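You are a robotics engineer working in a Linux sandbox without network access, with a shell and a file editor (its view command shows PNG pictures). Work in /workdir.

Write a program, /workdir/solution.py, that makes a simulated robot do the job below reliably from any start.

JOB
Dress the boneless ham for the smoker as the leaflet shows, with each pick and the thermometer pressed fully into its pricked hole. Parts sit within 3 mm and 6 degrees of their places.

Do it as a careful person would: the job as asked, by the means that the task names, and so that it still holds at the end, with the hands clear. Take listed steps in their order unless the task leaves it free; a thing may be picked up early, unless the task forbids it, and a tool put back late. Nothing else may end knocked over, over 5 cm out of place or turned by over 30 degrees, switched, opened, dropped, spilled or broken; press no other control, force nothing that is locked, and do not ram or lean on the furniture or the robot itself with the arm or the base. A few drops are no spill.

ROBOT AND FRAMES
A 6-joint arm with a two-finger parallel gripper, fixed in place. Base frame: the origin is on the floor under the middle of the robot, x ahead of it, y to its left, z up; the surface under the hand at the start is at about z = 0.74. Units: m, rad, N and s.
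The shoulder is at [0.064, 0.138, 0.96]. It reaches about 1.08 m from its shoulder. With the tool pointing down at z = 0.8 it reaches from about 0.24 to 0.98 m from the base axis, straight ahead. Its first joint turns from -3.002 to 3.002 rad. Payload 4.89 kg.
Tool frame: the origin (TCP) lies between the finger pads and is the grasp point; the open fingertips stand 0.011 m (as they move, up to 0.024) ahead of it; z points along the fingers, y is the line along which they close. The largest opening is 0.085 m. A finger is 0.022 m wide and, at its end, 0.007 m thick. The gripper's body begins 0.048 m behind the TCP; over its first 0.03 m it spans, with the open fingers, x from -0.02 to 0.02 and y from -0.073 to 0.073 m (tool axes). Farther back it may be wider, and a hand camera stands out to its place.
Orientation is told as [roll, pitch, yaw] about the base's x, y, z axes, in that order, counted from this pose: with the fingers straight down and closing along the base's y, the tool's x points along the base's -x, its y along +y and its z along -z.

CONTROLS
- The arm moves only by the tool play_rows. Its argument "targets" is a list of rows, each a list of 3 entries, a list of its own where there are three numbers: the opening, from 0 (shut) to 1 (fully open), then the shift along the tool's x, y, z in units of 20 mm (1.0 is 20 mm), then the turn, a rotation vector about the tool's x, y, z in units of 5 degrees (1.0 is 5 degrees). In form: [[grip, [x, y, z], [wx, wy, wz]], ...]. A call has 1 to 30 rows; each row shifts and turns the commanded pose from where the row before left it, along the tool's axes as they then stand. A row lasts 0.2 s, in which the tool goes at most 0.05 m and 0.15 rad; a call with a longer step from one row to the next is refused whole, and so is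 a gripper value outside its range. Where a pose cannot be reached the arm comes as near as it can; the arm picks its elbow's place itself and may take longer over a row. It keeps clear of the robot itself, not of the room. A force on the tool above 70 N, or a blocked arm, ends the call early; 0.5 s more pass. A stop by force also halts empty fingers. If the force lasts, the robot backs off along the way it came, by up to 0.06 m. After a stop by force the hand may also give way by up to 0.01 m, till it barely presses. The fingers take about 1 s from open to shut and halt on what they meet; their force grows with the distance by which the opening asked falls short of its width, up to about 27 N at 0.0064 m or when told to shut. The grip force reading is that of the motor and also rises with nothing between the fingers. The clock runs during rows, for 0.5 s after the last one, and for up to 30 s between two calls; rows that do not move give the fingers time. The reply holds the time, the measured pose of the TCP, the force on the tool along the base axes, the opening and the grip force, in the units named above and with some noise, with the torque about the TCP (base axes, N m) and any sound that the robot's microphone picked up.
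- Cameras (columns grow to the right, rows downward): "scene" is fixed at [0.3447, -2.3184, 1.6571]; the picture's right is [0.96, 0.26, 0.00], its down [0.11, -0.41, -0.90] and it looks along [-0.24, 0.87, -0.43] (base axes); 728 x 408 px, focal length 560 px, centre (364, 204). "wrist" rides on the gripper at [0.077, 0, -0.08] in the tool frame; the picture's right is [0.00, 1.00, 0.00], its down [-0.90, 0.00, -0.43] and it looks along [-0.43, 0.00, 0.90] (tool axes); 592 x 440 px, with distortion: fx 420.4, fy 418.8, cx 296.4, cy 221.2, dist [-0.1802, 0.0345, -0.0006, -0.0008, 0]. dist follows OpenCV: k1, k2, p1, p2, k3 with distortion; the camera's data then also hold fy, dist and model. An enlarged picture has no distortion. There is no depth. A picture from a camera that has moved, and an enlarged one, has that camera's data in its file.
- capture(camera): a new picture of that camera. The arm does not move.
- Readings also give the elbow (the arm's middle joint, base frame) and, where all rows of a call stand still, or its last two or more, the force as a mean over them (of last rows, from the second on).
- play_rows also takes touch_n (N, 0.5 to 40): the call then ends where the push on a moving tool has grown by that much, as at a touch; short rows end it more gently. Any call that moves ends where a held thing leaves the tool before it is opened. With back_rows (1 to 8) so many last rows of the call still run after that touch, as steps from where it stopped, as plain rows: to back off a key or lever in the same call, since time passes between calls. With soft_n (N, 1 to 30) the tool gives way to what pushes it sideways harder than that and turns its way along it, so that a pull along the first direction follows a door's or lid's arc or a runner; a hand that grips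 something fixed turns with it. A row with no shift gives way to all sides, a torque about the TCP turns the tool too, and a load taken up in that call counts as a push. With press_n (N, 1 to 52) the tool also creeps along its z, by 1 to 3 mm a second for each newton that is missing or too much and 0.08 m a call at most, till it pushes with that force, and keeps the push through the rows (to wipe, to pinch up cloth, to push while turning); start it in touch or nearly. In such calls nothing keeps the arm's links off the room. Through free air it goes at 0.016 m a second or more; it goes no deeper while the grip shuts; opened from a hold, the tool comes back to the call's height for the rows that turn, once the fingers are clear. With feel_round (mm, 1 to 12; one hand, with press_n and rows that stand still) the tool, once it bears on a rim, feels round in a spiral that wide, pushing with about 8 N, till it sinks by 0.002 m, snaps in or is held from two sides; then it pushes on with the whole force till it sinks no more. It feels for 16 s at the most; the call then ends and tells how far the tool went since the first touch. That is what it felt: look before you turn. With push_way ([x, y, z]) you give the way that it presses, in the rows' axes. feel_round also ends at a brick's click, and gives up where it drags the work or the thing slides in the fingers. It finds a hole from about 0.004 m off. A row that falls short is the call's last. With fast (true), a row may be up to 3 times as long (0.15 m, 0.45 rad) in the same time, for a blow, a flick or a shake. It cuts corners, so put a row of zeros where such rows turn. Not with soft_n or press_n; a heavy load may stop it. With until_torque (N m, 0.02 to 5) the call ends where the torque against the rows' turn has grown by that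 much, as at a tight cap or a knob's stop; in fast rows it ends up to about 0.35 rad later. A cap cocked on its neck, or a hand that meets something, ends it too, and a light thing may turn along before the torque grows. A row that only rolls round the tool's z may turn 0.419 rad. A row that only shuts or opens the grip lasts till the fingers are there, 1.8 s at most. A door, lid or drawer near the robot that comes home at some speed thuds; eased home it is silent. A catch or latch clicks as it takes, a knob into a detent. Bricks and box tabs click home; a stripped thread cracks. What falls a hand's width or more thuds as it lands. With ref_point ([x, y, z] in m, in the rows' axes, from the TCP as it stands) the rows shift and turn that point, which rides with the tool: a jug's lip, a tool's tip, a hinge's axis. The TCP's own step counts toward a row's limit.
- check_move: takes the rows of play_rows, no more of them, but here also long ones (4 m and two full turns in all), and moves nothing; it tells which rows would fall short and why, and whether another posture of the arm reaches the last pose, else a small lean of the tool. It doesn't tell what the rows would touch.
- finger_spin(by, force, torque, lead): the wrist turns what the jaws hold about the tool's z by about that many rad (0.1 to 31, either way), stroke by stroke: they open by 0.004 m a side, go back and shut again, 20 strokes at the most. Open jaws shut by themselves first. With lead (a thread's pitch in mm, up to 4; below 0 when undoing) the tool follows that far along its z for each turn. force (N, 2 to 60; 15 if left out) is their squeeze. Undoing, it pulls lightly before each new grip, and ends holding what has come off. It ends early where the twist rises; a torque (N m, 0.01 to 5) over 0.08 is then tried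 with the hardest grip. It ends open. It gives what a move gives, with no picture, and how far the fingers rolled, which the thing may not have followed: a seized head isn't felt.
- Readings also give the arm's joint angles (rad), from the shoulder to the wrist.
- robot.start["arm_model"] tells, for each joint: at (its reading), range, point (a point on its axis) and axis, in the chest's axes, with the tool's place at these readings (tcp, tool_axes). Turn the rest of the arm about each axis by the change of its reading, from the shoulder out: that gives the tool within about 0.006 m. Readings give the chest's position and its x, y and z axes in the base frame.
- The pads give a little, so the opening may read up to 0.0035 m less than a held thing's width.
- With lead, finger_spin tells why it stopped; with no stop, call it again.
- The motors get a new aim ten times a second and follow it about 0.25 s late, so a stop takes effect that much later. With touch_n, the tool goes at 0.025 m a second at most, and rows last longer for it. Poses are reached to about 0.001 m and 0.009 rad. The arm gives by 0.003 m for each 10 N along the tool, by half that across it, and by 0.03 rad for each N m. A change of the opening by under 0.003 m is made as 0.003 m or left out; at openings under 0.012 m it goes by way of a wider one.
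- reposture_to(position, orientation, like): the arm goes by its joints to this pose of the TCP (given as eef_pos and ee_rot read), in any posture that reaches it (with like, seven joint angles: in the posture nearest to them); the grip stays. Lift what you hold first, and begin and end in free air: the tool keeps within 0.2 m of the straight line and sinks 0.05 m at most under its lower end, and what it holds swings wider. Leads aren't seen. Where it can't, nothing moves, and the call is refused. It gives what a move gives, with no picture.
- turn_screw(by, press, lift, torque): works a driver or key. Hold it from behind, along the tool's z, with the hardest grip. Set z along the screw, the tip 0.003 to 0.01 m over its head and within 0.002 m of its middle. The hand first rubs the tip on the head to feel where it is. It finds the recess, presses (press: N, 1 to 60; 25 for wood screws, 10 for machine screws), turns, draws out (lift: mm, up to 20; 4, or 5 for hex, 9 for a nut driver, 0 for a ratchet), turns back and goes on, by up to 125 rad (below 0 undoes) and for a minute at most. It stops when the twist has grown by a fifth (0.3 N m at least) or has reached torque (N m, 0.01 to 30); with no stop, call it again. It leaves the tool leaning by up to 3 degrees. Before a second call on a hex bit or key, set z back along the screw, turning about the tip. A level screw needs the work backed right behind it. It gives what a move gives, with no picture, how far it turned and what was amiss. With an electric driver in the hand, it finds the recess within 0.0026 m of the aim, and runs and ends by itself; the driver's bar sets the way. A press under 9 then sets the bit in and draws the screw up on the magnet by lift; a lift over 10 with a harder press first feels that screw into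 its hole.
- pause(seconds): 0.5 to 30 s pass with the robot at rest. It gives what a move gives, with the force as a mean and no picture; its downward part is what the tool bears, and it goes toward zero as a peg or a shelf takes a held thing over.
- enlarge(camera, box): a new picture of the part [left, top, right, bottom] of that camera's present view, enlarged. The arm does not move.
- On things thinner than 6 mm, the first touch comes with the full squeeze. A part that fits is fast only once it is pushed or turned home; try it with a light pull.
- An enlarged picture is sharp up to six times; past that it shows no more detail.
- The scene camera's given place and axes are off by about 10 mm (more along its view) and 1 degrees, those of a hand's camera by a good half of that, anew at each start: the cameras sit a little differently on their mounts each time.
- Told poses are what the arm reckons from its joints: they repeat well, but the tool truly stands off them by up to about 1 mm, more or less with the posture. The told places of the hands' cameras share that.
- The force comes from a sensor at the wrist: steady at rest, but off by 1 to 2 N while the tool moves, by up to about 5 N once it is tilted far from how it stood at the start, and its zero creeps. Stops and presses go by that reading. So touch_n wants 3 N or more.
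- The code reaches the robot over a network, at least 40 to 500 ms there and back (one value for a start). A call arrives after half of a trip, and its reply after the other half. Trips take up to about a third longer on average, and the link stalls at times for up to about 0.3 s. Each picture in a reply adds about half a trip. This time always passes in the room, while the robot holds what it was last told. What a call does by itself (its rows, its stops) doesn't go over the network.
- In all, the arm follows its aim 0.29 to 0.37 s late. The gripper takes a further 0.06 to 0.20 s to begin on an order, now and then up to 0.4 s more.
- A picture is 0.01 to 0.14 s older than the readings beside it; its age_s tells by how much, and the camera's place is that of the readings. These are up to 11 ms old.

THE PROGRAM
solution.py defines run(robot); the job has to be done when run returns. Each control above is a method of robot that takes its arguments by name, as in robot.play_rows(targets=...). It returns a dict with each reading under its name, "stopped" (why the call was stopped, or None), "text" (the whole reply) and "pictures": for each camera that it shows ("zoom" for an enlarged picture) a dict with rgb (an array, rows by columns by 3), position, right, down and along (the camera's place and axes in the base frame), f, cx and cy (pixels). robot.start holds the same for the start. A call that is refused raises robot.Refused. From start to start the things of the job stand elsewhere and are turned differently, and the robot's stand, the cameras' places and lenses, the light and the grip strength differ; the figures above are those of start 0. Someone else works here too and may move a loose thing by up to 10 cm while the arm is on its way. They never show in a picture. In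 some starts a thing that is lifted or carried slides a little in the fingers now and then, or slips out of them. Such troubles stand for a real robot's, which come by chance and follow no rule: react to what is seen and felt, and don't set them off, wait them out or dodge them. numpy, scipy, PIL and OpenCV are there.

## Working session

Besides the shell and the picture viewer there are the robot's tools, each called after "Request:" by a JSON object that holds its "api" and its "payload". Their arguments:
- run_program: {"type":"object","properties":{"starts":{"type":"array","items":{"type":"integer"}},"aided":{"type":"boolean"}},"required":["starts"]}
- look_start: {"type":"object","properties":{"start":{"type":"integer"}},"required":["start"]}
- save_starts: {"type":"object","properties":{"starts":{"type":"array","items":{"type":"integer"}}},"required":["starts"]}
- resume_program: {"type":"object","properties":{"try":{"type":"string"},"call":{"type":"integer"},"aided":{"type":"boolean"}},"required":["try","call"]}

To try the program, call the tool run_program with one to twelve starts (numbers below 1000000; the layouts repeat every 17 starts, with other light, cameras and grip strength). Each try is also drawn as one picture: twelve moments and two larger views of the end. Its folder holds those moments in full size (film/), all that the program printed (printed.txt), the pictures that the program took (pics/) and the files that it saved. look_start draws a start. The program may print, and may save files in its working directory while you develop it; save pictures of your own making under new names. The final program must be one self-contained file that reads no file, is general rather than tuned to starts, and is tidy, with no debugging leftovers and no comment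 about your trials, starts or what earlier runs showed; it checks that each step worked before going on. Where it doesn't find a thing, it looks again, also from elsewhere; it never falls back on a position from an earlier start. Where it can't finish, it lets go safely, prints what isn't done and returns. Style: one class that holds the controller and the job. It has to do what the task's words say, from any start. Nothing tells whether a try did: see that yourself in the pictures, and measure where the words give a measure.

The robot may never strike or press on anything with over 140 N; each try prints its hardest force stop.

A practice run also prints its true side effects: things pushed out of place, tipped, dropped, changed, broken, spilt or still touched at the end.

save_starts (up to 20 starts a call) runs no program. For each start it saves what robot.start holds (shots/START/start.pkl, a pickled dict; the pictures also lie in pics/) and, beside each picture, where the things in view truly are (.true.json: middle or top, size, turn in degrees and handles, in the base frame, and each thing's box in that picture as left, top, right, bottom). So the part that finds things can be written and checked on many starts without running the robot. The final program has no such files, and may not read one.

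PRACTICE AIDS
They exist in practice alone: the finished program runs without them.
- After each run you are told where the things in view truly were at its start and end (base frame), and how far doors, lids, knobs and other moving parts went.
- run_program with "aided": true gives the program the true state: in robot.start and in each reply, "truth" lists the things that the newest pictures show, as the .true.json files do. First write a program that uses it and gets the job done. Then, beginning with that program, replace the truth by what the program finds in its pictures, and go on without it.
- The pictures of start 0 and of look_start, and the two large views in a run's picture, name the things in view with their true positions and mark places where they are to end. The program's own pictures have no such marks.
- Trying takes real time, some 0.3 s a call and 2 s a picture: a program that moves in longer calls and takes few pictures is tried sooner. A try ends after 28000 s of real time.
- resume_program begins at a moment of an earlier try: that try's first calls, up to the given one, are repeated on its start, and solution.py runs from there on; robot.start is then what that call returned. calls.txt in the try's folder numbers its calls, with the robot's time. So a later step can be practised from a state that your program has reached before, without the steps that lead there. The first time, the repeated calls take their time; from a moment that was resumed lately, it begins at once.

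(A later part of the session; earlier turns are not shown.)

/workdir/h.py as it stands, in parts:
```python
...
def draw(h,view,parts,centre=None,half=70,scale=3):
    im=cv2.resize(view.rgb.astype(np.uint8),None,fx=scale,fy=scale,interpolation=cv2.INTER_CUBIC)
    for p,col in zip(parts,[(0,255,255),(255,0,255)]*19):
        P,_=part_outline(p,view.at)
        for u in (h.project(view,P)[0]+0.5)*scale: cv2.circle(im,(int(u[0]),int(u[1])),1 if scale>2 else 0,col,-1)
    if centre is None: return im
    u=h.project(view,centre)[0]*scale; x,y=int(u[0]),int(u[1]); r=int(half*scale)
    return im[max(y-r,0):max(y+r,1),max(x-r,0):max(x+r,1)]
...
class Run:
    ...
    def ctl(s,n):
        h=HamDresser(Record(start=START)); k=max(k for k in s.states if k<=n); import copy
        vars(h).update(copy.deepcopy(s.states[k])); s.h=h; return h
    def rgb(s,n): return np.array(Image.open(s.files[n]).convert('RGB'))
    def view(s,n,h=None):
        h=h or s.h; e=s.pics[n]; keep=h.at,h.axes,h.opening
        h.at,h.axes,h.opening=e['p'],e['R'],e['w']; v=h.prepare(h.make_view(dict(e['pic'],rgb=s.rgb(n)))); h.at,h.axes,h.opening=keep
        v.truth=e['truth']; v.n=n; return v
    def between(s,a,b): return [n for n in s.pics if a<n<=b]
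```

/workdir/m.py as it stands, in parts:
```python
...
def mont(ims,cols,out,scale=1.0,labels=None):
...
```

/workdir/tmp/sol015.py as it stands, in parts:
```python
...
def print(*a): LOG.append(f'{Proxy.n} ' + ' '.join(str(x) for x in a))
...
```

```bash
cd /workdir && cat h.py ed.py only.py; cat mock.py
```

```text
import sys,pickle,time,os
os.system('cd /workdir; cat src/*.py > tmp/lib%d.py; mv tmp/lib%d.py lib.py'%(os.getpid(),os.getpid()))
from lib import *
from m import mont
np.set_printoptions(precision=1,suppress=True,linewidth=200)
START=pickle.load(open('shots/1/start.pkl','rb'))
def load(run,nc=13):
    L=pickle.load(open(f'runs/{run}/log.pkl','rb'))
    h=HamDresser(Record(start=START)); V=[]
    for e in L:
        h.at,h.axes,h.opening=e['p'],e['R'],(0.085 if e.get('w') is None else e['w']); V.append(h.make_view(e['pic']))
    h.find_ham(V[0]); h.calibrate(V[:nc]); [h.place_view(v) for v in V]; h.find_board(V[5:nc]); h.find_leaflet(V[5:nc]); h.model_fixed_things(); h.find_wood(V[5:nc])
    for v in V: h.prepare(v)
    return h,L,V
OFF={'ring':0,'cherry':.01,'kumquat':.01,'thermometer':.047}
def terr(p,T):
    c=p.at+p.axis*OFF[p.kind]; T=[t for t in T if p.kind in t['name']]
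    if not T: return np.ones(3),0,None
    t=min(T,key=lambda t:np.linalg.norm(t['centre']-c))
    return (c-t['centre'])*1000, angle_between(p.axis,-UP)/DEG-t['tilt'], t
def draw(h,view,parts,centre=None,half=70,scale=3):
    im=cv2.resize(view.rgb.astype(np.uint8),None,fx=scale,fy=scale,interpolation=cv2.INTER_CUBIC)
    for p,col in zip(parts,[(0,255,255),(255,0,255)]*19):
        P,_=part_outline(p,view.at)
        for u in (h.project(view,P)[0]+0.5)*scale: cv2.circle(im,(int(u[0]),int(u[1])),1 if scale>2 else 0,col,-1)
    if centre is None: return im
    u=h.project(view,centre)[0]*scale; x,y=int(u[0]),int(u[1]); r=int(half*scale)
    return im[max(y-r,0):max(y+r,1),max(x-r,0):max(x+r,1)]
from PIL import Image
class Run:
    def __init__(s,name):
        s.name=name; d=pickle.load(open(f'runs/{name}/log.pkl','rb')); s.pics={p['n']:p for p in d['pics']}; s.states=d['states']
        import glob; fs=sorted(glob.glob(f'runs/{name}/pics/*_wrist.png'),key=lambda f:int(f.split('/')[-1].split('_')[0]))[1:]; s.files=dict(zip(s.pics,fs))
    def ctl(s,n):
        h=HamDresser(Record(start=START)); k=max(k for k in s.states if k<=n); import copy
        vars(h).update(copy.deepcopy(s.states[k])); s.h=h; return h
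    def rgb(s,n): return np.array(Image.open(s.files[n]).convert('RGB'))
    def view(s,n,h=None):
        h=h or s.h; e=s.pics[n]; keep=h.at,h.axes,h.opening
        h.at,h.axes,h.opening=e['p'],e['R'],e['w']; v=h.prepare(h.make_view(dict(e['pic'],rgb=s.rgb(n)))); h.at,h.axes,h.opening=keep
        v.truth=e['truth']; v.n=n; return v
    def between(s,a,b): return [n for n in s.pics if a<n<=b]
def sub(path,old,new,count=1):
    s=open(path).read(); assert old in s,(path,old[:60]); open(path,'w').write(s.replace(old,new,count))
def between(path,a,b,new):
    s=open(path).read(); i=s.index(a); j=s.index(b,i) if b else len(s); open(path,'w').write(s[:i]+new+s[j:])
H,M,S,P,L,N,J,D='src/00_head.py','src/10_move.py','src/20_see.py','src/25_parts.py','src/30_look.py','src/40_plan.py','src/50_job.py','dev.py'
import sys,pickle
# usage: only.py 11:c 4:k ...  -> writes solution.py with dev tail restricted to these kinds
K={'r':'ring','c':'cherry','k':'kumquat','t':'thermometer'}; O={}
for a in sys.argv[1:]:
    s,k=a.split(':'); O[tuple(pickle.load(open(f'shots/{s}/start.pkl','rb'))['eef_pos'])]=tuple(v for kk,v in K.items() if kk not in k)
import os; os.system('./build.sh dev.py'); open('solution.py','a').write(f'ONLY = {O}\n')
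"""python mock.py SEED [kinds] : crude offline world to catch logic errors"""
import sys,os,pickle,builtins,time
os.system('cd /workdir; cat src/*.py dev.py > tmp/mk%d.py'%os.getpid()); sys.path.insert(0,'tmp'); X=__import__('mk%d'%os.getpid()); os.remove('tmp/mk%d.py'%os.getpid())
globals().update({k:v for k,v in vars(X).items() if k not in('print','__name__')})
COL={'ring':[(215,195,60)],'cherry':[(190,15,20),(225,195,130),(225,195,130)],'kumquat':[(235,140,20),(225,195,130),(225,195,130)],'thermometer':[(190,190,190),(150,150,150),(200,200,200)]}
def rest(g,p):
    """drop a part to a resting pose, crudely"""
    fixed=list(g.solids.values())
    def drop(q):
        S=part_skin(q); zs=np.arange(0.16,-0.12,-0.0005); gaps=gaps_to(fixed,(S+zs[:,None,None]*UP).astype(np.float32)); return zs[np.argmax(gaps<0)]+0.0005
    best=None
    for dip in ([90,80,70] if p.kind=='ring' else range(-30,40,3)):
        q=Record(kind=p.kind,at=p.at.copy(),axis=heading(bearing(p.axis),dip*DEG)); q.at[2]=0.8; q.at=q.at+UP*drop(q)
        z=(q.at+q.axis*{'ring':0,'cherry':-.003,'kumquat':-.003,'thermometer':.015}[p.kind])[2]
        if best is None or z<best[0]-1e-4: best=(z,q)
    p.at,p.axis=best[1].at,best[1].axis
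class Mock:
    class Refused(Exception): pass
    def __init__(s,seed):
        s.rng=rng=np.random.default_rng(seed); st=pickle.load(open(f'shots/{seed%17}/start.pkl','rb')); s.start=st; s.cam=st['pictures']['wrist']
        s.g=g=HamDresser(Record(start=st)); g.table=0.74; c=np.array([rng.uniform(.39,.54),0]); c[1]=.85-c[0]+rng.uniform(-.07,.08); yaw=-45*DEG
        g.ham=Record(at=np.r_[c,.842],yaw=yaw); g.holes=g.ham.at+HAM_HOLES@turn(UP*yaw).T; g.board=np.r_[c-0.007,yaw]; g.leaflet=np.r_[g.on_board(rng.uniform(-.08,.06),0.2)[:2],yaw+rng.uniform(-.14,.14)]; g.model_fixed_things()
        s.at,s.axes,s.w,s.asked,s.t=g.at,g.axes,0.085,0.085,0; s.parts=[]; s.held=None; s.mount=rng.normal(size=6)*0.005; s.F=np.zeros(3); s.text=''
        for kind,hs in STEPS:
            for _ in hs:
                while True:
                    u,v=(rng.uniform(-.4,-.19),rng.uniform(-.15,.15)) if kind=='ring' else (rng.uniform(.12,.45),rng.uniform(-.21,.18))
                    p=Record(kind=kind,at=g.on_board(u,v),axis=heading(rng.uniform(0,7)),seated=False); rest(g,p)
                    if gaps_to([g.solids['ham'],g.solids['leaflet']]+s.parts,part_skin(p)[None])[0]>0.002 and p.at[2]<(0.775 if kind!='thermometer' else 0.82) and abs(p.axis[2])<(1.1 if kind=='ring' else .45): break
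                s.parts.append(p)
    def reply(s,stopped=None):
        e=Rotation.from_matrix(s.axes@TOOL_DOWN).as_euler('xyz'); t,s.text=s.text,''
        return dict(eef_pos=s.at.copy(),ee_rot=e,ft_force=s.F,grip_width=s.w,finger_force=6.0 if s.held else 0,stopped=stopped,text=t,time_s=s.t)
    def pause(s,seconds): s.t+=seconds+0.5; return s.reply()
    def play_rows(s,targets,touch_n=None):
        assert 1<=len(targets)<=30; s.t+=1; s.F=np.zeros(3); g=s.g
        for grip,d,r in targets:
            d=np.array(d)*0.02; r=np.array(r)*5*DEG
            if np.linalg.norm(d)>0.05 or np.linalg.norm(r)>0.15 or not 0<=grip<=1: raise s.Refused(f'step {d} {r}')
            s.t+=max(0.2,np.linalg.norm(d)/0.025 if touch_n else 0)
            s.at=s.at+s.axes@d; s.axes=s.axes@turn(r); s.grip(grip*0.085)
            if not g.posture(s.at,s.axes[:,2]).reachable or abs(g.roll_of(s.at,s.axes))>3.002: X.print('  MOCK unreachable')
            hand=carried(s.at[None],s.axes[None],g.hand_model(s.w).dense)
            if s.held:
                p,loc=s.held; q=moved(loc,s.at,s.axes); p.at,p.axis=q.at,q.axis
                if p.kind in PICKS and np.linalg.norm(r)>0.01 and touch_n and np.linalg.norm(d)<0.004 and p.at[2]<0.83: loc.axis=turn(-r)@loc.axis
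                tip=part_tip(p)
                if p.kind!='ring' and touch_n and tip[2]<0.842 and p.at[2]>0.845 and np.linalg.norm(tip-g.ham.at)<0.1 and np.linalg.norm((g.holes-tip)[:,:2],axis=1).min()>0.0023 and d@s.axes[2]<0: s.F=UP*4; return s.reply('touch')
            for p in s.parts:
                if s.w<0.003 and hasattr(p,'hole') and gaps_to([p],hand)[0]<-0.0005 and touch_n:
                    s.F=UP*touch_n; p.at=g.holes[p.hole]+SEAT[p.kind]*UP; s.text='' if p.seated else 'heard: snap'; p.seated=True; return s.reply('touch')
            others=[p for p in s.parts if not(s.held and p is s.held[0])]
            if gaps_to(g.solids.values(),hand)[0]<-0.0005: X.print('  MOCK hit fixed',gaps_to(g.solids.values(),hand)*1000); 
            elif gaps_to(others,hand)[0]<-0.002: X.print('  MOCK hit part',gaps_to(others,hand)*1000)
        return s.reply()
    def grip(s,w):
        if w==s.asked: return
        s.asked=w; g=s.g
        if s.held and w<s.w: return
        if s.held:
            p=s.held[0]; s.held=None; off=np.linalg.norm((g.holes-part_tip(p))[:,:2],axis=1)
            if p.kind!='ring' and off.min()<0.0025 and p.axis[2]<-0.95: p.hole=off.argmin(); p.at=g.holes[p.hole]+(SEAT[p.kind]+MM)*UP; p.axis=-UP
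            else: rest(g,p)
        s.w=w
        for p in s.parts:
            S=(part_skin(p,0.001)-s.at)@s.axes if np.linalg.norm(p.at-s.at)<0.08 else np.ones((1,3)); S=S[(abs(S[:,0])<0.011)&(S[:,2]<finger_reach(w))&(S[:,2]>-0.02)&(abs(S[:,1])<0.045)]
            if len(S) and np.ptp(S[:,1])>w+0.001 and w>0 and np.ptp(S[:,1])<w+0.01 and abs(S[:,1].max()+S[:,1].min())<0.016:
                loc=moved(p,-s.at@s.axes,s.axes.T); loc.at[1]-=(S[:,1].max()+S[:,1].min())/2; s.held=(p,loc); s.w=np.ptp(S[:,1])-0.0005; break
    def capture(s,camera):
        s.t+=0.3; g=s.g; R=s.axes@LENS_AXES; pos=s.at+s.axes@LENS; c=s.cam
        v=Record(at=pos+R@s.mount[:3],axes=R@turn(s.mount[3:]),dist=c['dist'],focal=np.array([c['f'],c['fy']]),centre=np.array([c['cx'],c['cy']])-.5)
        im=np.zeros((880,1184,3),np.uint8); im[:]=(170,120,60)
        def poly(P,col):
            u,d=g.project(v,P); u=u[d>0.01]
            if len(u)>2: cv2.fillConvexPoly(im,cv2.convexHull(((u*2+.5)*16).astype(np.int32)),tuple(map(int,col)),8,4)
        def quad(A,B,C,col,n=8):
            for i in range(n):
                for j in range(n): poly(np.array([A+(B-A)*(i+a)/n+(C-A)*(j+b)/n for a in(0,1) for b in(0,1)]),col)
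        disc=lambda c,r:c+r*heading(np.arange(20)*np.pi/10)
        Lf=g.placed(g.leaflet,np.array([[-.21,0,0],[.21,0,0],[-.21,.32*np.cos(55*DEG),.32*np.sin(55*DEG)]])); quad(*Lf,(215,215,210))
        B=g.placed(g.board,box_corners(BOARD_BOXES[0])); quad(B[1],B[3],B[5],(195,145,78))
        def paint(p):
            if p.kind=='ring':
                keep=im.copy(); poly(part_skin(p),np.array(COL['ring'][0])*0.7); e1,e2=across(p.axis); a=np.arange(40)[:,None]*np.pi/20; C=np.cos(a)*e1+np.sin(a)*e2; up=-p.axis*np.sign(-p.axis@(v.at-p.at))
                poly(p.at+up*.0058+C*.0345,COL['ring'][0]); poly(p.at+up*.0058+C*.0145,np.array(COL['ring'][0])*0.6)
                m=[cv2.fillConvexPoly(np.zeros(im.shape[:2],np.uint8),(g.project(v,p.at+up*z+C*.0145)[0]*2+1).astype(np.int32),1) for z in(.0058,-.0058)]; m=(m[0]&m[1])>0; im[m]=keep[m]; return
            S=part_skin(p,0.0015); al=(S-p.at)@p.axis; full=SHAPES[p.kind]
            for k in sorted(range(3),key=lambda k:-np.linalg.norm(p.at+p.axis*(full[k][1]+full[k][2])/2-v.at)):
                f,lo,hi,r,_=full[k]; e1,e2=across(p.axis); a=np.arange(32)[:,None]*np.pi/16; C=np.cos(a)*e1+np.sin(a)*e2
                prof=[(hi*np.cos(t),r*np.sin(t)) for t in np.linspace(0,np.pi,20)] if f=='ball' else [(lo,r),(hi,r)] if f=='rod' else [(lo,r),(hi-.006,r),(hi,0)]
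                if f=='spike' and hasattr(p,'hole'): continue
                poly(np.vstack([p.at+p.axis*z+C*q for z,q in prof]),COL[p.kind][k])
        low=[p for p in s.parts if p.at[2]<0.79 and not(s.held and p is s.held[0])]
        for p in low: paint(p)
        for b in BOARD_BOXES[1:]:
            b=b.copy(); b[2,0]=.012; P=g.placed(g.board,box_corners(b))
            for j in range(6): poly(np.vstack([P[[0,1,4,5]]+(P[2]-P[0])*(j+e)/6 for e in(0,1)]),(110,62,40))
            quad(P[1],P[3],P[5],(140,85,55),4)
        for h in g.placed(g.board,RACK_HOLES): poly(disc(h,.0025),(15,10,8))
        a=np.arange(40)*np.pi/20; o=np.c_[np.cos(a),np.sin(a)]; o=np.sign(o)*abs(o)**.77
        poly(g.placed([*g.ham.at[:2],g.ham.yaw],np.vstack([np.c_[o*z[:2],np.full(40,z[2])] for z in [(120,96,12),(131,106,57),(112,90,102)]])*MM),(125,55,28))
        for h in g.holes: poly(disc(h,.0055),(215,190,160)); poly(disc(h,.0025),(25,20,20))
        for p in sorted([p for p in s.parts if all(p is not q for q in low)],key=lambda p:p.at[2]+(1 if s.held and p is s.held[0] else 0)): paint(p)
        for b in hand_blocks(s.w)[:8]: poly(s.at+b@s.axes.T,(35,35,35))
        rgb=np.clip(cv2.GaussianBlur(cv2.resize(im,(592,440),interpolation=cv2.INTER_AREA).astype(np.float32),(0,0),.6)+s.rng.normal(size=(440,592,3))*1.5,0,255).astype(np.uint8); s.last=rgb
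        T=[dict(name=p.kind,centre=p.at+p.axis*OFF[p.kind],tilt=round(angle_between(p.axis,-UP)/DEG)) for p in s.parts]
        return dict(stopped=None,text='',truth=T,pictures=dict(wrist=dict(c,rgb=rgb,position=pos,right=R[:,0],down=R[:,1],along=R[:,2])))
if __name__=='__main__':
    seed=int(sys.argv[1]); m=Mock(seed)
    if len(sys.argv)>2: Dev.skip=tuple(k for k,_ in STEPS if k[0] not in sys.argv[2])
    os.makedirs(f'tmp/mock{seed}',exist_ok=True); os.chdir(f'tmp/mock{seed}'); X.run(m); cv2.imwrite('last.png',m.last[...,::-1])
    print(seed,*[l for l in LOG if any(w in l for w in('MOCK','Trying','Not done','dressed','Error','Abort','end t'))][:14],sep='\n  ')
```

```bash
cd /workdir && python sm.py 015
```

```text
015_start0 575 end t=1530 real 2212 cpu 204 |  28rDm 47rDm 66rDm 87rDm 110cPm 133cPm 156cPmmm 187cPmmmmmmxmm 237cLw12 253cPm 276cPm 299cPmmm 330cLw71 346cPm 369cPmmm 404kPmm 434kPmmm 465kPmmm 496kPmmm 531tDmmxmxmm
     77   stop: stopped in row 2: the held thing left the tool; the commanded pose is now the measured one F [0.  0.1 0.1]
     78   stop: stopped in row 2: the held thing left the tool; the commanded pose is now the measured one F [0.1 0.1 0.5]
     79   stop: stopped in row 2: the held thing left the tool; the commanded pose is now the measured one F [-0.2  0.2  0.3]
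     127 measure m 0.41 lean 40 dat [-1.6 -0.1 -2.1] dtip [ 4.7 -2.9 -7.1] err [ 2.1 -0.2 -1.5] dtilt 1 tilt 10
     127 Trying again: the hand has no room to set the cherry in.
     150 measure m 0.41 lean 39 dat [-2.1 -0.2 -0.7] dtip [ 3.7  6.  -5.3] err [ 2.9  0.1 -1.3] dtilt 1 tilt 11
     150 Trying again: the hand has no room to set the cherry in.
     173 measure m 0.41 lean 39 dat [-2.5 -0.2 -1. ] dtip [ 3.4  0.6 -5.1] err [ 2.8  0.2 -1.3] dtilt 2 tilt 7
     175 measure m 0.44 lean 40 dat [0.1 0.  0.1] dtip [ 0.4  0.  -0.2] err [ 2.9 -0.  -1.5] dtilt -1 tilt 2
     179 measure m 0.38 lean 38 dat [0.1 0.  0.1] dtip [-0.8  0.   0.8] err [ 2.6 -0.4 -1.1] dtilt -3 tilt 5
     270 measure m 0.45 lean 39 dat [-2.3 -0.2 -1.2] dtip [ 3.2 -7.8 -5.7] err [ 3.1 -0.5 -1.5] dtilt 1 tilt 12
     270 Trying again: the hand has no room to set the cherry in.
     293 measure m 0.43 lean 39 dat [-3.7 -0.2 -2.1] dtip [ 1.9 -7.6 -6.7] err [ 3.7 -0.1 -1.5] dtilt 1 tilt 12
     293 Trying again: the hand has no room to set the cherry in.
     363 measure m 0.45 lean 39 dat [-2.6 -0.2 -2.1] dtip [ 3.3  7.1 -6.9] err [ 2.7  0.4 -2.2] dtilt 1 tilt 12
     363 Trying again: the hand has no room to set the cherry in.
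     392 measure m 0.27 lean 36 dat [-0.1 -0.2 -0.1] dtip [-0.7  0.3  0.3] err [ 0.5 -0.   0.1] dtilt -0 tilt 1
     545 measure m 0.47 lean 42 dat [-0.4 -0.  -0.3] dtip [-4.8 -0.3  3.9] err [-2.1 -2.4  1. ] dtilt -0 tilt 4
     552 measure m 0.48 lean 41 dat [0. 0. 0.] dtip [ 0.2 -0.1 -0.1] err [-1.8 -1.3  1.2] dtilt 0 tilt 0
     561 measure m 0.41 lean 42 dat [0.1 0.1 0.1] dtip [ 0.2 -0.   0. ] err [-2.1 -2.5  1.2] dtilt -1 tilt 1
015_start1 475 end t=1116 real 1650 cpu 172 |  26rDm 45rD 63rDm 82rDm 101rDm 125cDmm 151cPm 174cPmmm 205cPm 228cPmmm 259cPmmm 295kPmmm 326kPmmm 357kPmm 386kPmmmmm 425tL 441tDmm
     57 Trying again: the hand has no room to set the ring in.
     121 released m0.60 off [ 1.1 -1.1  0. ] letgo [0.7 0.  0.3] err [-0.9 -0.2  0. ] dtilt 1 tilt 0
     168 Trying again: the hand has no room to set the cherry in.
     222 Trying again: the hand has no room to set the cherry in.
     345 measure m 0.38 lean 41 dat [ 0.2 -0.1  0.1] dtip [-0.7 -0.   0.9] err [-1.1  1.8 -1.5] dtilt -2 tilt 3
015_start3 427 end t=1035 real 1426 cpu 241 |  26rD 44rDm 63rDm 82rDmm 103rD 135rD 167rDm 190cPmm 219cPmmm 250cLw3 266cPm 290cPmmmm 324c 348c 372c 397c 421c
     38 Trying again: the hand has no room to set the ring in.
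     103 released m0.61 off [1.5 0.5 0. ] letgo [0.3 0.6 0.4] err [-0.1  0.1  0.3] dtilt 1 tilt 0
     116   stop: stopped in row 8: the held thing left the tool; the commanded pose is now the measured one F [-0.4 -0.1  0.2]
     116   !! heard: thud
     117 Trying again: stopped in row 8: the held thing left the tool; the commanded pose is now the measured one.
     149 Trying again: the jaws missed the ring.
     284 Trying again: the hand has no room to set the cherry in.
     308 measure m 0.34 lean 24 dat [-0.3  0.6 -0.2] dtip [-4.7 -2.   1.9] err [ 1.5  1.9 -0.8] dtilt 1 tilt 6
     316 measure m 0.24 lean 40 dat [0.  0.6 0.1] dtip [ 4.  -0.8 -3.1] err [-0.9  0.3 -0.1] dtilt 6 tilt 0
     330 Trying again: the hand has no room to grip the cherry.
     354 Trying again: the hand has no room to grip the cherry.
     378 Trying again: the hand has no room to grip the cherry.
     403 Trying again: the hand has no room to grip the cherry.
     427 Trying again: the hand has no room to grip the cherry.
         if s.troubles > MAXT: raise Abort()
015_start4 594 end t=1437 real 2021 cpu 241 |  26rDm 45rDm 64rDm 84rDm 107cDmm 133cPmmm 164cPmmm 195cPmmm 230kPmmm 261kPmxmxmm 300kPmm 329kLw79 362kLw79 394kLw79 427kLw79 459kLw79 491kLw79 523kLw79 539kPmmmm 577tD
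     344 Trying again: the jaws missed the kumquat.
     376 Trying again: the jaws missed the kumquat.
     409 Trying again: the jaws missed the kumquat.
     441 Trying again: the jaws missed the kumquat.
     473 Trying again: the jaws missed the kumquat.
     505 Trying again: the jaws missed the kumquat.
     590 Trying again: the arm fell short.
     592 Trying again: the arm fell short.
     594 Trying again: the arm fell short.
         if s.troubles > MAXT: raise Abort()
015_start7 301 end t=752 real 1031 cpu 169 |  28rD 46rDm 65rDm 84rD 116r 140rD 158rDm 178r 196r 220r 245rD 263rDm 286cP
     40 Trying again: the hand has no room to set the ring in.
     97   stop: stopped in row 11: the held thing left the tool; the commanded pose is now the measured on F [ 0.3  0.6 -0.5]
     98 Trying again: stopped in row 11: the held thing left the tool; the commanded pose is now the measured one.
     122 Trying again: the ring is no longer there.
     152 Trying again: the hand has no room to set the ring in.
     178 Trying again: no loose ring is to be seen.
     202 Trying again: the ring is no longer there.
     226 Trying again: the ring is no longer there.
     257 Trying again: the hand has no room to set the ring in.
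     301 Trying again: the hand met something while it turned the pick.
         if s.troubles > MAXT: raise Abort()
015_start10 250 end t=557 real 833 cpu 110 |  28rD 46rDm 65rD 95rDm 114rDm 134rDm 159cPmmm 190cPmmm 221cP
     40 Trying again: the hand has no room to set the ring in.
     77 Trying again: the ring slipped out of the fingers.
     125   stop: stopped in row 2: the held thing left the tool; the commanded pose is now the measured one F [ 0.2 -0.1 -0.7]
     145   stop: stopped in row 2: the held thing left the tool; the commanded pose is now the measured one F [ 0.1  0.5 -0.5]
     176 measure m 0.40 lean 41 dat [-1.8 -0.1 -1.1] dtip [ 5.2 -2.8 -6.2] err [ 3.7 -0.9 -0.2] dtilt 4 tilt 8
     178 measure m 0.42 lean 41 dat [0.1 0.  0.1] dtip [ 0.1 -0.   0.1] err [ 2.5 -1.1 -0.2] dtilt -3 tilt 3
     182 measure m 0.35 lean 41 dat [0. 0. 0.] dtip [ 0.3 -0.  -0.2] err [ 3.1 -1.2  0. ] dtilt -3 tilt 3
     237 Trying again: the hand has no room to set the cherry in.
     240 Trying again: the arm fell short.
     242 Trying again: the arm fell short.
     244 Trying again: the arm fell short.
     246 Trying again: the arm fell short.
     248 Trying again: the arm fell short.
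     250 Trying again: the arm fell short.
         if s.troubles > MAXT: raise Abort()
015_start12 407 end t=933 real 1424 cpu 166 |  26rDm 46rDm 65rDm 84rDm 108cPmmm 139cPmm 168cPmmm 199cDmm 229kPmmm 260kPmmm 291kPmmm 322kLw3 338kPmmm 375tDmm
015_start15 479 end t=1216 real 1777 cpu 191 |  26rDm 46rDm 65rDm 84rDmm 131rDm 155cPmmmmxmxmm 203cPm 228cDmm 254cPmmm 285cPmmm 320kPmmm 352kPmmm 383kPmmm 414kPmm 447tDmm
     37   stop: stopped in row 2: the held thing left the tool; the commanded pose is now the measured one F [-0.2  0.1  0.1]
     99 measure m 0.30 lean 1 dat [2.6 0.3 1.5] dtip [2.8 0.4 1.5] err [-2.5  0.4  4.9] dtilt 0 tilt 1
     101 measure m 0.28 lean 2 dat [ 0.7 -0.9  0.5] dtip [ 0.8 -1.   0.5] err [-3.3 -1.1  4.4] dtilt 1 tilt 1
     112 released m0.53 off [ 3.7  0.5 -0.3] letgo [-0.5 -0.4  3.4] err [ 0.5 -0.4  0.2] dtilt 1 tilt 0
     112 Trying again: the ring did not stay at its hole.
     222 Trying again: the hand has no room to set the cherry in.
     271 measure m 0.39 lean 40 dat [-2.7  0.1 -0.7] dtip [ 3.6  0.5 -5.1] err [ 1.6  2.6 -0.5] dtilt 2 tilt 8
     273 measure m 0.44 lean 40 dat [-0. -0. -0.] dtip [ 0.5  0.  -0.5] err [1.1 2.4 0.2] dtilt -1 tilt 2
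```

```bash
cd /workdir && awk '$1>=84 && $1<=301' runs/015_start7/log.txt | cut -c1-190 | grep -v "feel" | head -70; echo; awk '$1>=320 && $1<=380' runs/015_start4/log.txt | cut -c1-190; awk '$1>=570' runs/015_start4/log.txt | cut -c1-190 | head; ls runs | tr '\n' ' '
```

```text
84 released m0.60 off [-0.  -0.2  0. ] letgo [-0.2 -0.4 -0.1] err [-1.9  1.   0.5] dtilt 1 tilt 0
84 == advance ring [3, 4] t=214
90 examine ring m0.61 M2.14 err [-1.4  0.5 -0.3] dtilt 1 tilt 0 moved [ 0.1  0.2 -0.2]
90 take ring cost 1.2 D w 70 open 84 lean -1 ay -0.00 tilt 0 
96   last look 0.52 held w 67.6 asked 66.2 f 3.4
97   stop: stopped in row 11: the held thing left the tool; the commanded pose is now the measured on F [ 0.3  0.6 -0.5]
98 Trying again: stopped in row 11: the held thing left the tool; the commanded pose is now the measured one.
116 survey ['ri2.2', 'ri2.0', 'ch2.1', 'ch2.0', 'ch1.8', 'ch1.8', 'ku2.0', 'ku1.8', 'ku1.8', 'ku1.6', 'th1.7']
116 == advance ring [3, 4] t=279
122 Trying again: the ring is no longer there.
140 survey ['ri2.0', 'ch2.1', 'ch2.0', 'ch1.9', 'ch1.8', 'ku1.9', 'ku1.7', 'ku1.7', 'ku1.5', 'th1.8']
140 == advance ring [3, 4] t=329
146 examine ring m0.62 M2.17 err [-1.   0.5  0.3] dtilt 1 tilt 0 moved [-0.2  0.4 -0.1]
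146 take ring cost 1.1 D w 70 open 84 lean -1 ay -0.00 tilt 0 
152   last look 0.54 held w 67.2 asked 66.2 f 5.2
152 Trying again: the hand has no room to set the ring in.
154 lay down
158 == advance ring [3, 4] t=381
164 examine ring m0.64 M1.99 err [-1.1  0.1  0.6] dtilt 1 tilt 0 moved [-0.2  0.5 -2. ]
164 take ring cost 1.0 D w 70 open 84 lean -1 ay 0.00 tilt 0 
171   last look 0.53 held w 67.6 asked 66.2 f 5.4
173 measure m 0.50 lean -1 dat [ 0.5 -0.6  0.5] dtip [ 0.6 -0.7  0.5] err [-2.2  0.7  0.6] dtilt 1 tilt 1
178 released m0.60 off [0.5 0.3 0. ] letgo [-0.2  0.5  0.7] err [-1.3  0.3  0.4] dtilt 0 tilt 0
178 == advance ring [4] t=425
178 Trying again: no loose ring is to be seen.
196 survey ['ri1.8', 'ch2.0', 'ch2.0', 'ch1.9', 'ch1.7', 'ku1.9', 'ku1.8', 'ku1.6', 'ku1.5', 'th1.8']
196 == advance ring [4] t=458
202 Trying again: the ring is no longer there.
220 survey ['ri2.0', 'ch2.0', 'ch1.9', 'ch1.9', 'ch1.8', 'ku2.0', 'ku1.8', 'ku1.8', 'ku1.7', 'th1.8']
220 == advance ring [4] t=519
226 Trying again: the ring is no longer there.
245 survey ['ri1.8', 'ch2.0', 'ch2.0', 'ch1.9', 'ch1.6', 'ku1.9', 'ku1.6', 'ku1.6', 'ku1.5', 'th1.9']
245 == advance ring [4] t=590
251 examine ring m0.58 M1.81 err [-0.9 -0.2  0. ] dtilt 1 tilt 0 moved [-0.   0.   0.2]
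251 take ring cost 1.2 D w 70 open 84 lean -1 ay 0.00 tilt 1 
257   last look 0.48 held w 67.6 asked 66.2 f 4.0
257 Trying again: the hand has no room to set the ring in.
259 lay down
263 == advance ring [4] t=654
269 examine ring m0.63 M1.97 err [-0.8  0.2  0.6] dtilt 1 tilt 0 moved [ 0.   0.5 -5.3]
269 take ring cost 1.0 D w 70 open 84 lean -1 ay -0.00 tilt 0 
275   last look 0.53 held w 67.6 asked 66.2 f 4.5
277 measure m 0.46 lean -0 dat [ 0.8 -0.6  0.8] dtip [ 0.9 -0.6  0.8] err [-1.5 -1.  -0.1] dtilt -0 tilt 1
282 released m0.60 off [-0.2  1.1  0. ] letgo [-0.4  0.3  0.2] err [-1.6  0.7  0.5] dtilt 0 tilt 0
286 inspect 4 -> 4 r0.68[ 0.1 -0.3  0. ] r0.67[-0.1 -0.4 -0. ] r0.69[0.1 0.1 0.1] r0.69[ 0.5 -0.   0. ]
286 == advance cherry [1, 2, 3, 4] t=702
292 examine cherry m0.59 M2.06 err [-1.1  1.2  0.6] dtilt 2 tilt 101 moved [ 0.8  0.5 -0.9]
292 take cherry cost 1.3 P w 22 open 36 lean 103 ay 0.00 tilt 0 
298   last look 0.57 held w 20.9 asked 18.7 f 6.6
298 pivot
301 Trying again: the hand met something while it turned the pick.
301 Traceback (most recent call last):
301 end t=752 real 1031 cpu 169

320   feel 5.0 True [ 0.3 -0.7  0.2] F [-1.6 -1.3  1. ]
321 measure m 0.41 lean 32 dat [-0.  0. -0.] dtip [-0.4  0.1  0.2] err [-0.1  0.6  0.2] dtilt -0 tilt 1
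324 released m0.42 off [0.1 0.1 1. ] letgo [ 0.5 -0.7 18.2] err [0.6 0.2 0.9] dtilt 0 tilt 0
324 press proud 1.0
328   !! heard: snap
328   feel 17.0 False [-0.   0.1 13.6] F [-1.4  0.1  2. ]
329 == advance kumquat [8] t=822
335 examine kumquat m0.54 M1.81 err [0.2 0.3 1.2] dtilt 1 tilt 93 moved [ 0.1 -0.1 -0.6]
335 take kumquat cost 14.5 L w 79 open 85 lean 120 ay 0.98 tilt 1 
339   feel 6.0 True [0.8 0.3 0.4] F [-2.4  0.5  1.2]
344 Trying again: the jaws missed the kumquat.
362 survey ['ku1.5', 'th1.7']
362 == advance kumquat [8] t=893
368 examine kumquat m0.46 M1.70 err [ 0.8 -0.2  1.4] dtilt 2 tilt 92 moved [-0.4 -0.3 -0.3]
368 take kumquat cost 14.7 L w 79 open 85 lean 120 ay 0.98 tilt 1 
371   feel 6.0 True [ 0.8 -0.   0.9] F [-1.7  0.8  1.2]
376 Trying again: the jaws missed the kumquat.
572   !! heard: snap
572   feel 17.0 False [ 0.7 -0.3 13.8] F [-1.3  0.1  1.2]
577 inspect 12 -> 12 r0.61[-0.1  0.4  0.6] r0.61[0.5 0.2 0.5] r0.63[-0.   0.8  0.7] r0.64[0.4 0.4 0.4] c0.53[-0.1  0.3 -0.9] c0.57[ 0.2  0.5 -0.9] c0.63[-0.1  0.2  0.1] c0.59[-0.1  0.  -0.6]
577 == advance thermometer [0] t=1400
583 examine thermometer m0.47 M1.69 err [0.7 0.3 0.2] dtilt -1 tilt 86 moved [-0.6 -0.2 -0.4]
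583 take thermometer cost 0.9 D w 42 open 56 lean 35 ay 0.00 tilt 50 
586   feel 6.0 True [-0.2 -0.2  0.4] F [-3.5  1.3 -0.9]
589   last look 0.47 held w 41.3 asked 38.7 f 20.9
590 Trying again: the arm fell short.
592 Trying again: the arm fell short.
002_start1 003_start0 004_start0 004_start2 004_start3 004_start7 005_start6 006_start0 007_start1 007_start10 007_start11 007_start13 007_start14 007_start2 007_start4 007_start5 007_start8 007_start9 008_start11 009_start11 009_start4 010_start11 010_start4 011_start1 011_start12 011_start15 011_start16 011_start4 011_start5 012_start1 012_start11 013_start1 013_start11 013_start13 013_start2 013_start4 013_start5 013_start6 013_start8 014_start11 014_start2 014_start5 014_start6 014_start8 015_start0 015_start1 015_start10 015_start12 015_start15 015_start3 015_start4 015_start7 016_start10 
```

```bash
cd /workdir && export OMP_NUM_THREADS=1 && cat m.py && cat > t20.py <<'E'
from h import *
R=Run('015_start7'); h=R.ctl(116)
print([ (p.kind,p.at*1000) for p in h.loose if p.kind=='ring'])
ns=R.between(116,122)+R.between(196,202); print(ns)
ims=[]
for n in ns:
    h=R.ctl(n-1); v=R.view(n); ims.append(draw(h,v,[p for p in h.loose if p.kind=='ring'],scale=1))
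print([(t['name'],np.array(t['centre'])*1000,t['tilt']) for t in v.truth if 'ring' in t['name']])
mont(ims,3,'tmp/a.png') if 0 else None
import cv2
cv2.imwrite('tmp/a.png',np.vstack([np.hstack(ims[:3]),np.hstack(ims[3:6])])[...,::-1])
E
python t20.py
```

```text
import sys, pickle, numpy as np, cv2
from PIL import Image
def mont(ims,cols,out,scale=1.0,labels=None):
    h=max(i.shape[0] for i in ims); w=max(i.shape[1] for i in ims)
    L=[]
    for k,i in enumerate(ims):
        z=np.zeros((h,w,3),np.uint8); z[:i.shape[0],:i.shape[1]]=i
        cv2.putText(z,str(labels[k] if labels else k),(4,20),0,0.6,(0,255,255),2); L.append(z)
    while len(L)%cols: L.append(L[0]*0)
    M=np.vstack([np.hstack(L[i:i+cols]) for i in range(0,len(L),cols)])
    if scale!=1: M=cv2.resize(M,None,fx=scale,fy=scale,interpolation=cv2.INTER_AREA if scale<1 else cv2.INTER_CUBIC)
    Image.fromarray(M).save(out)
[('ring', array([343.1, 528.4, 758.5])), ('ring', array([507.2, 490.1, 859.7]))]
[118, 120, 122, 198, 200, 202]
[('pineapple ring', array([508., 490., 860.]), 0), ('pineapple ring', array([595., 430., 848.]), 0), ('pineapple ring', array([536., 371., 848.]), 0), ('pineapple ring', array([535., 487., 848.]), 0)]
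```

View /workdir/tmp/a.png

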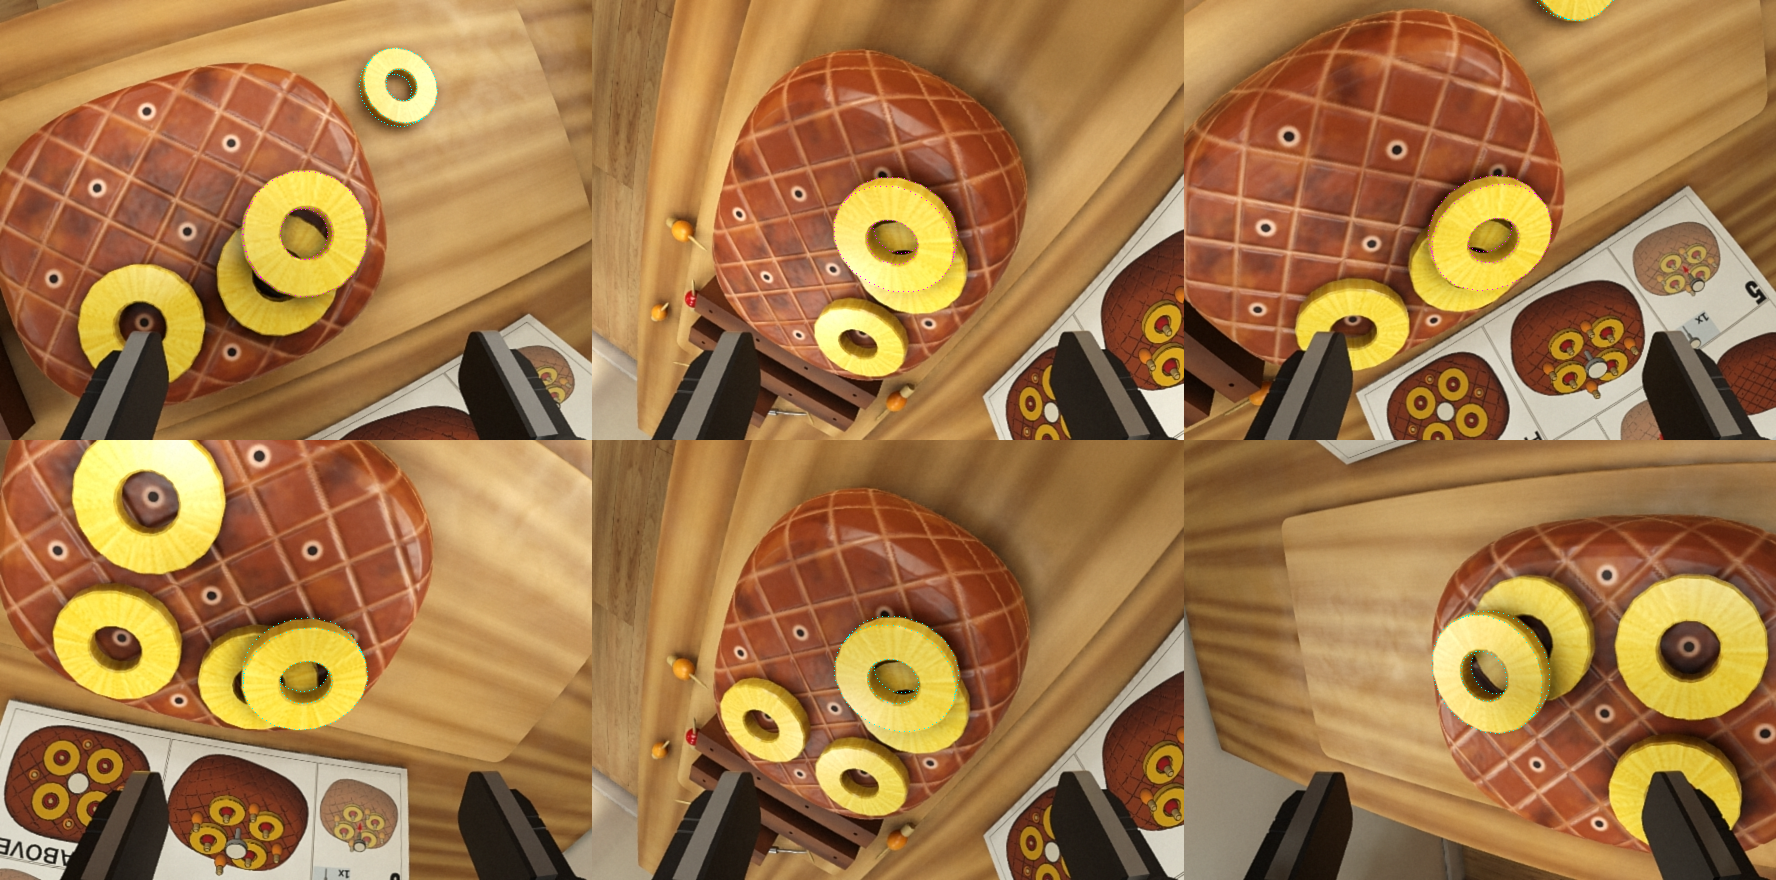

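```bash
cd /workdir && export OMP_NUM_THREADS=1 && sed -n '296,303p' runs/015_start7/calls.txt | cut -c1-220; sed -n '338,346p' runs/015_start4/calls.txt | cut -c1-220;  sed -n '586,595p' runs/015_start4/calls.txt | cut -c1-220; ls runs/015_start7 runs/015_start7/film; cat > t20.py <<'E'
from h import *
R=Run('015_start7'); h=R.ctl(292)
ns=R.between(286,298); print(ns)
ims=[R.rgb(n) for n in ns]
R=Run('015_start4'); ns=R.between(329,340); print(ns)
for n in ns:
    h=R.ctl(362); v=R.view(n); ims.append(draw(h,v,[p for p in h.loose],scale=1))
mont(ims,4,'tmp/a.png',0.8)
E
python t20.py
```

```text
296 735.9 s play_rows
297 737.2 s play_rows
298 740.1 s play_rows
299 745.5 s play_rows
300 749.8 s play_rows
301 752.2 s play_rows
338 849.4 s capture
339 853.5 s play_rows
340 855.0 s play_rows
341 856.2 s play_rows
342 857.5 s play_rows
343 859.2 s play_rows
344 862.1 s play_rows
345 863.4 s pause
346 865.9 s play_rows
586 1422.3 s play_rows
587 1424.0 s play_rows
588 1425.3 s play_rows
589 1428.2 s play_rows
590 1430.8 s play_rows
591 1432.0 s pause
592 1433.7 s play_rows
593 1434.9 s pause
594 1436.6 s play_rows
runs/015_start7:
calls.txt
film
film.png
log.pkl
log.txt
pics
printed.txt
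solution.py

runs/015_start7/film:
00_0s.png
01_28s.png
02_58s.png
03_110s.png
04_141s.png
05_179s.png
06_247s.png
07_310s.png
08_388s.png
09_486s.png
10_609s.png
11_752s.png
[288, 290, 292, 294]
[331, 333, 335, 338]
```

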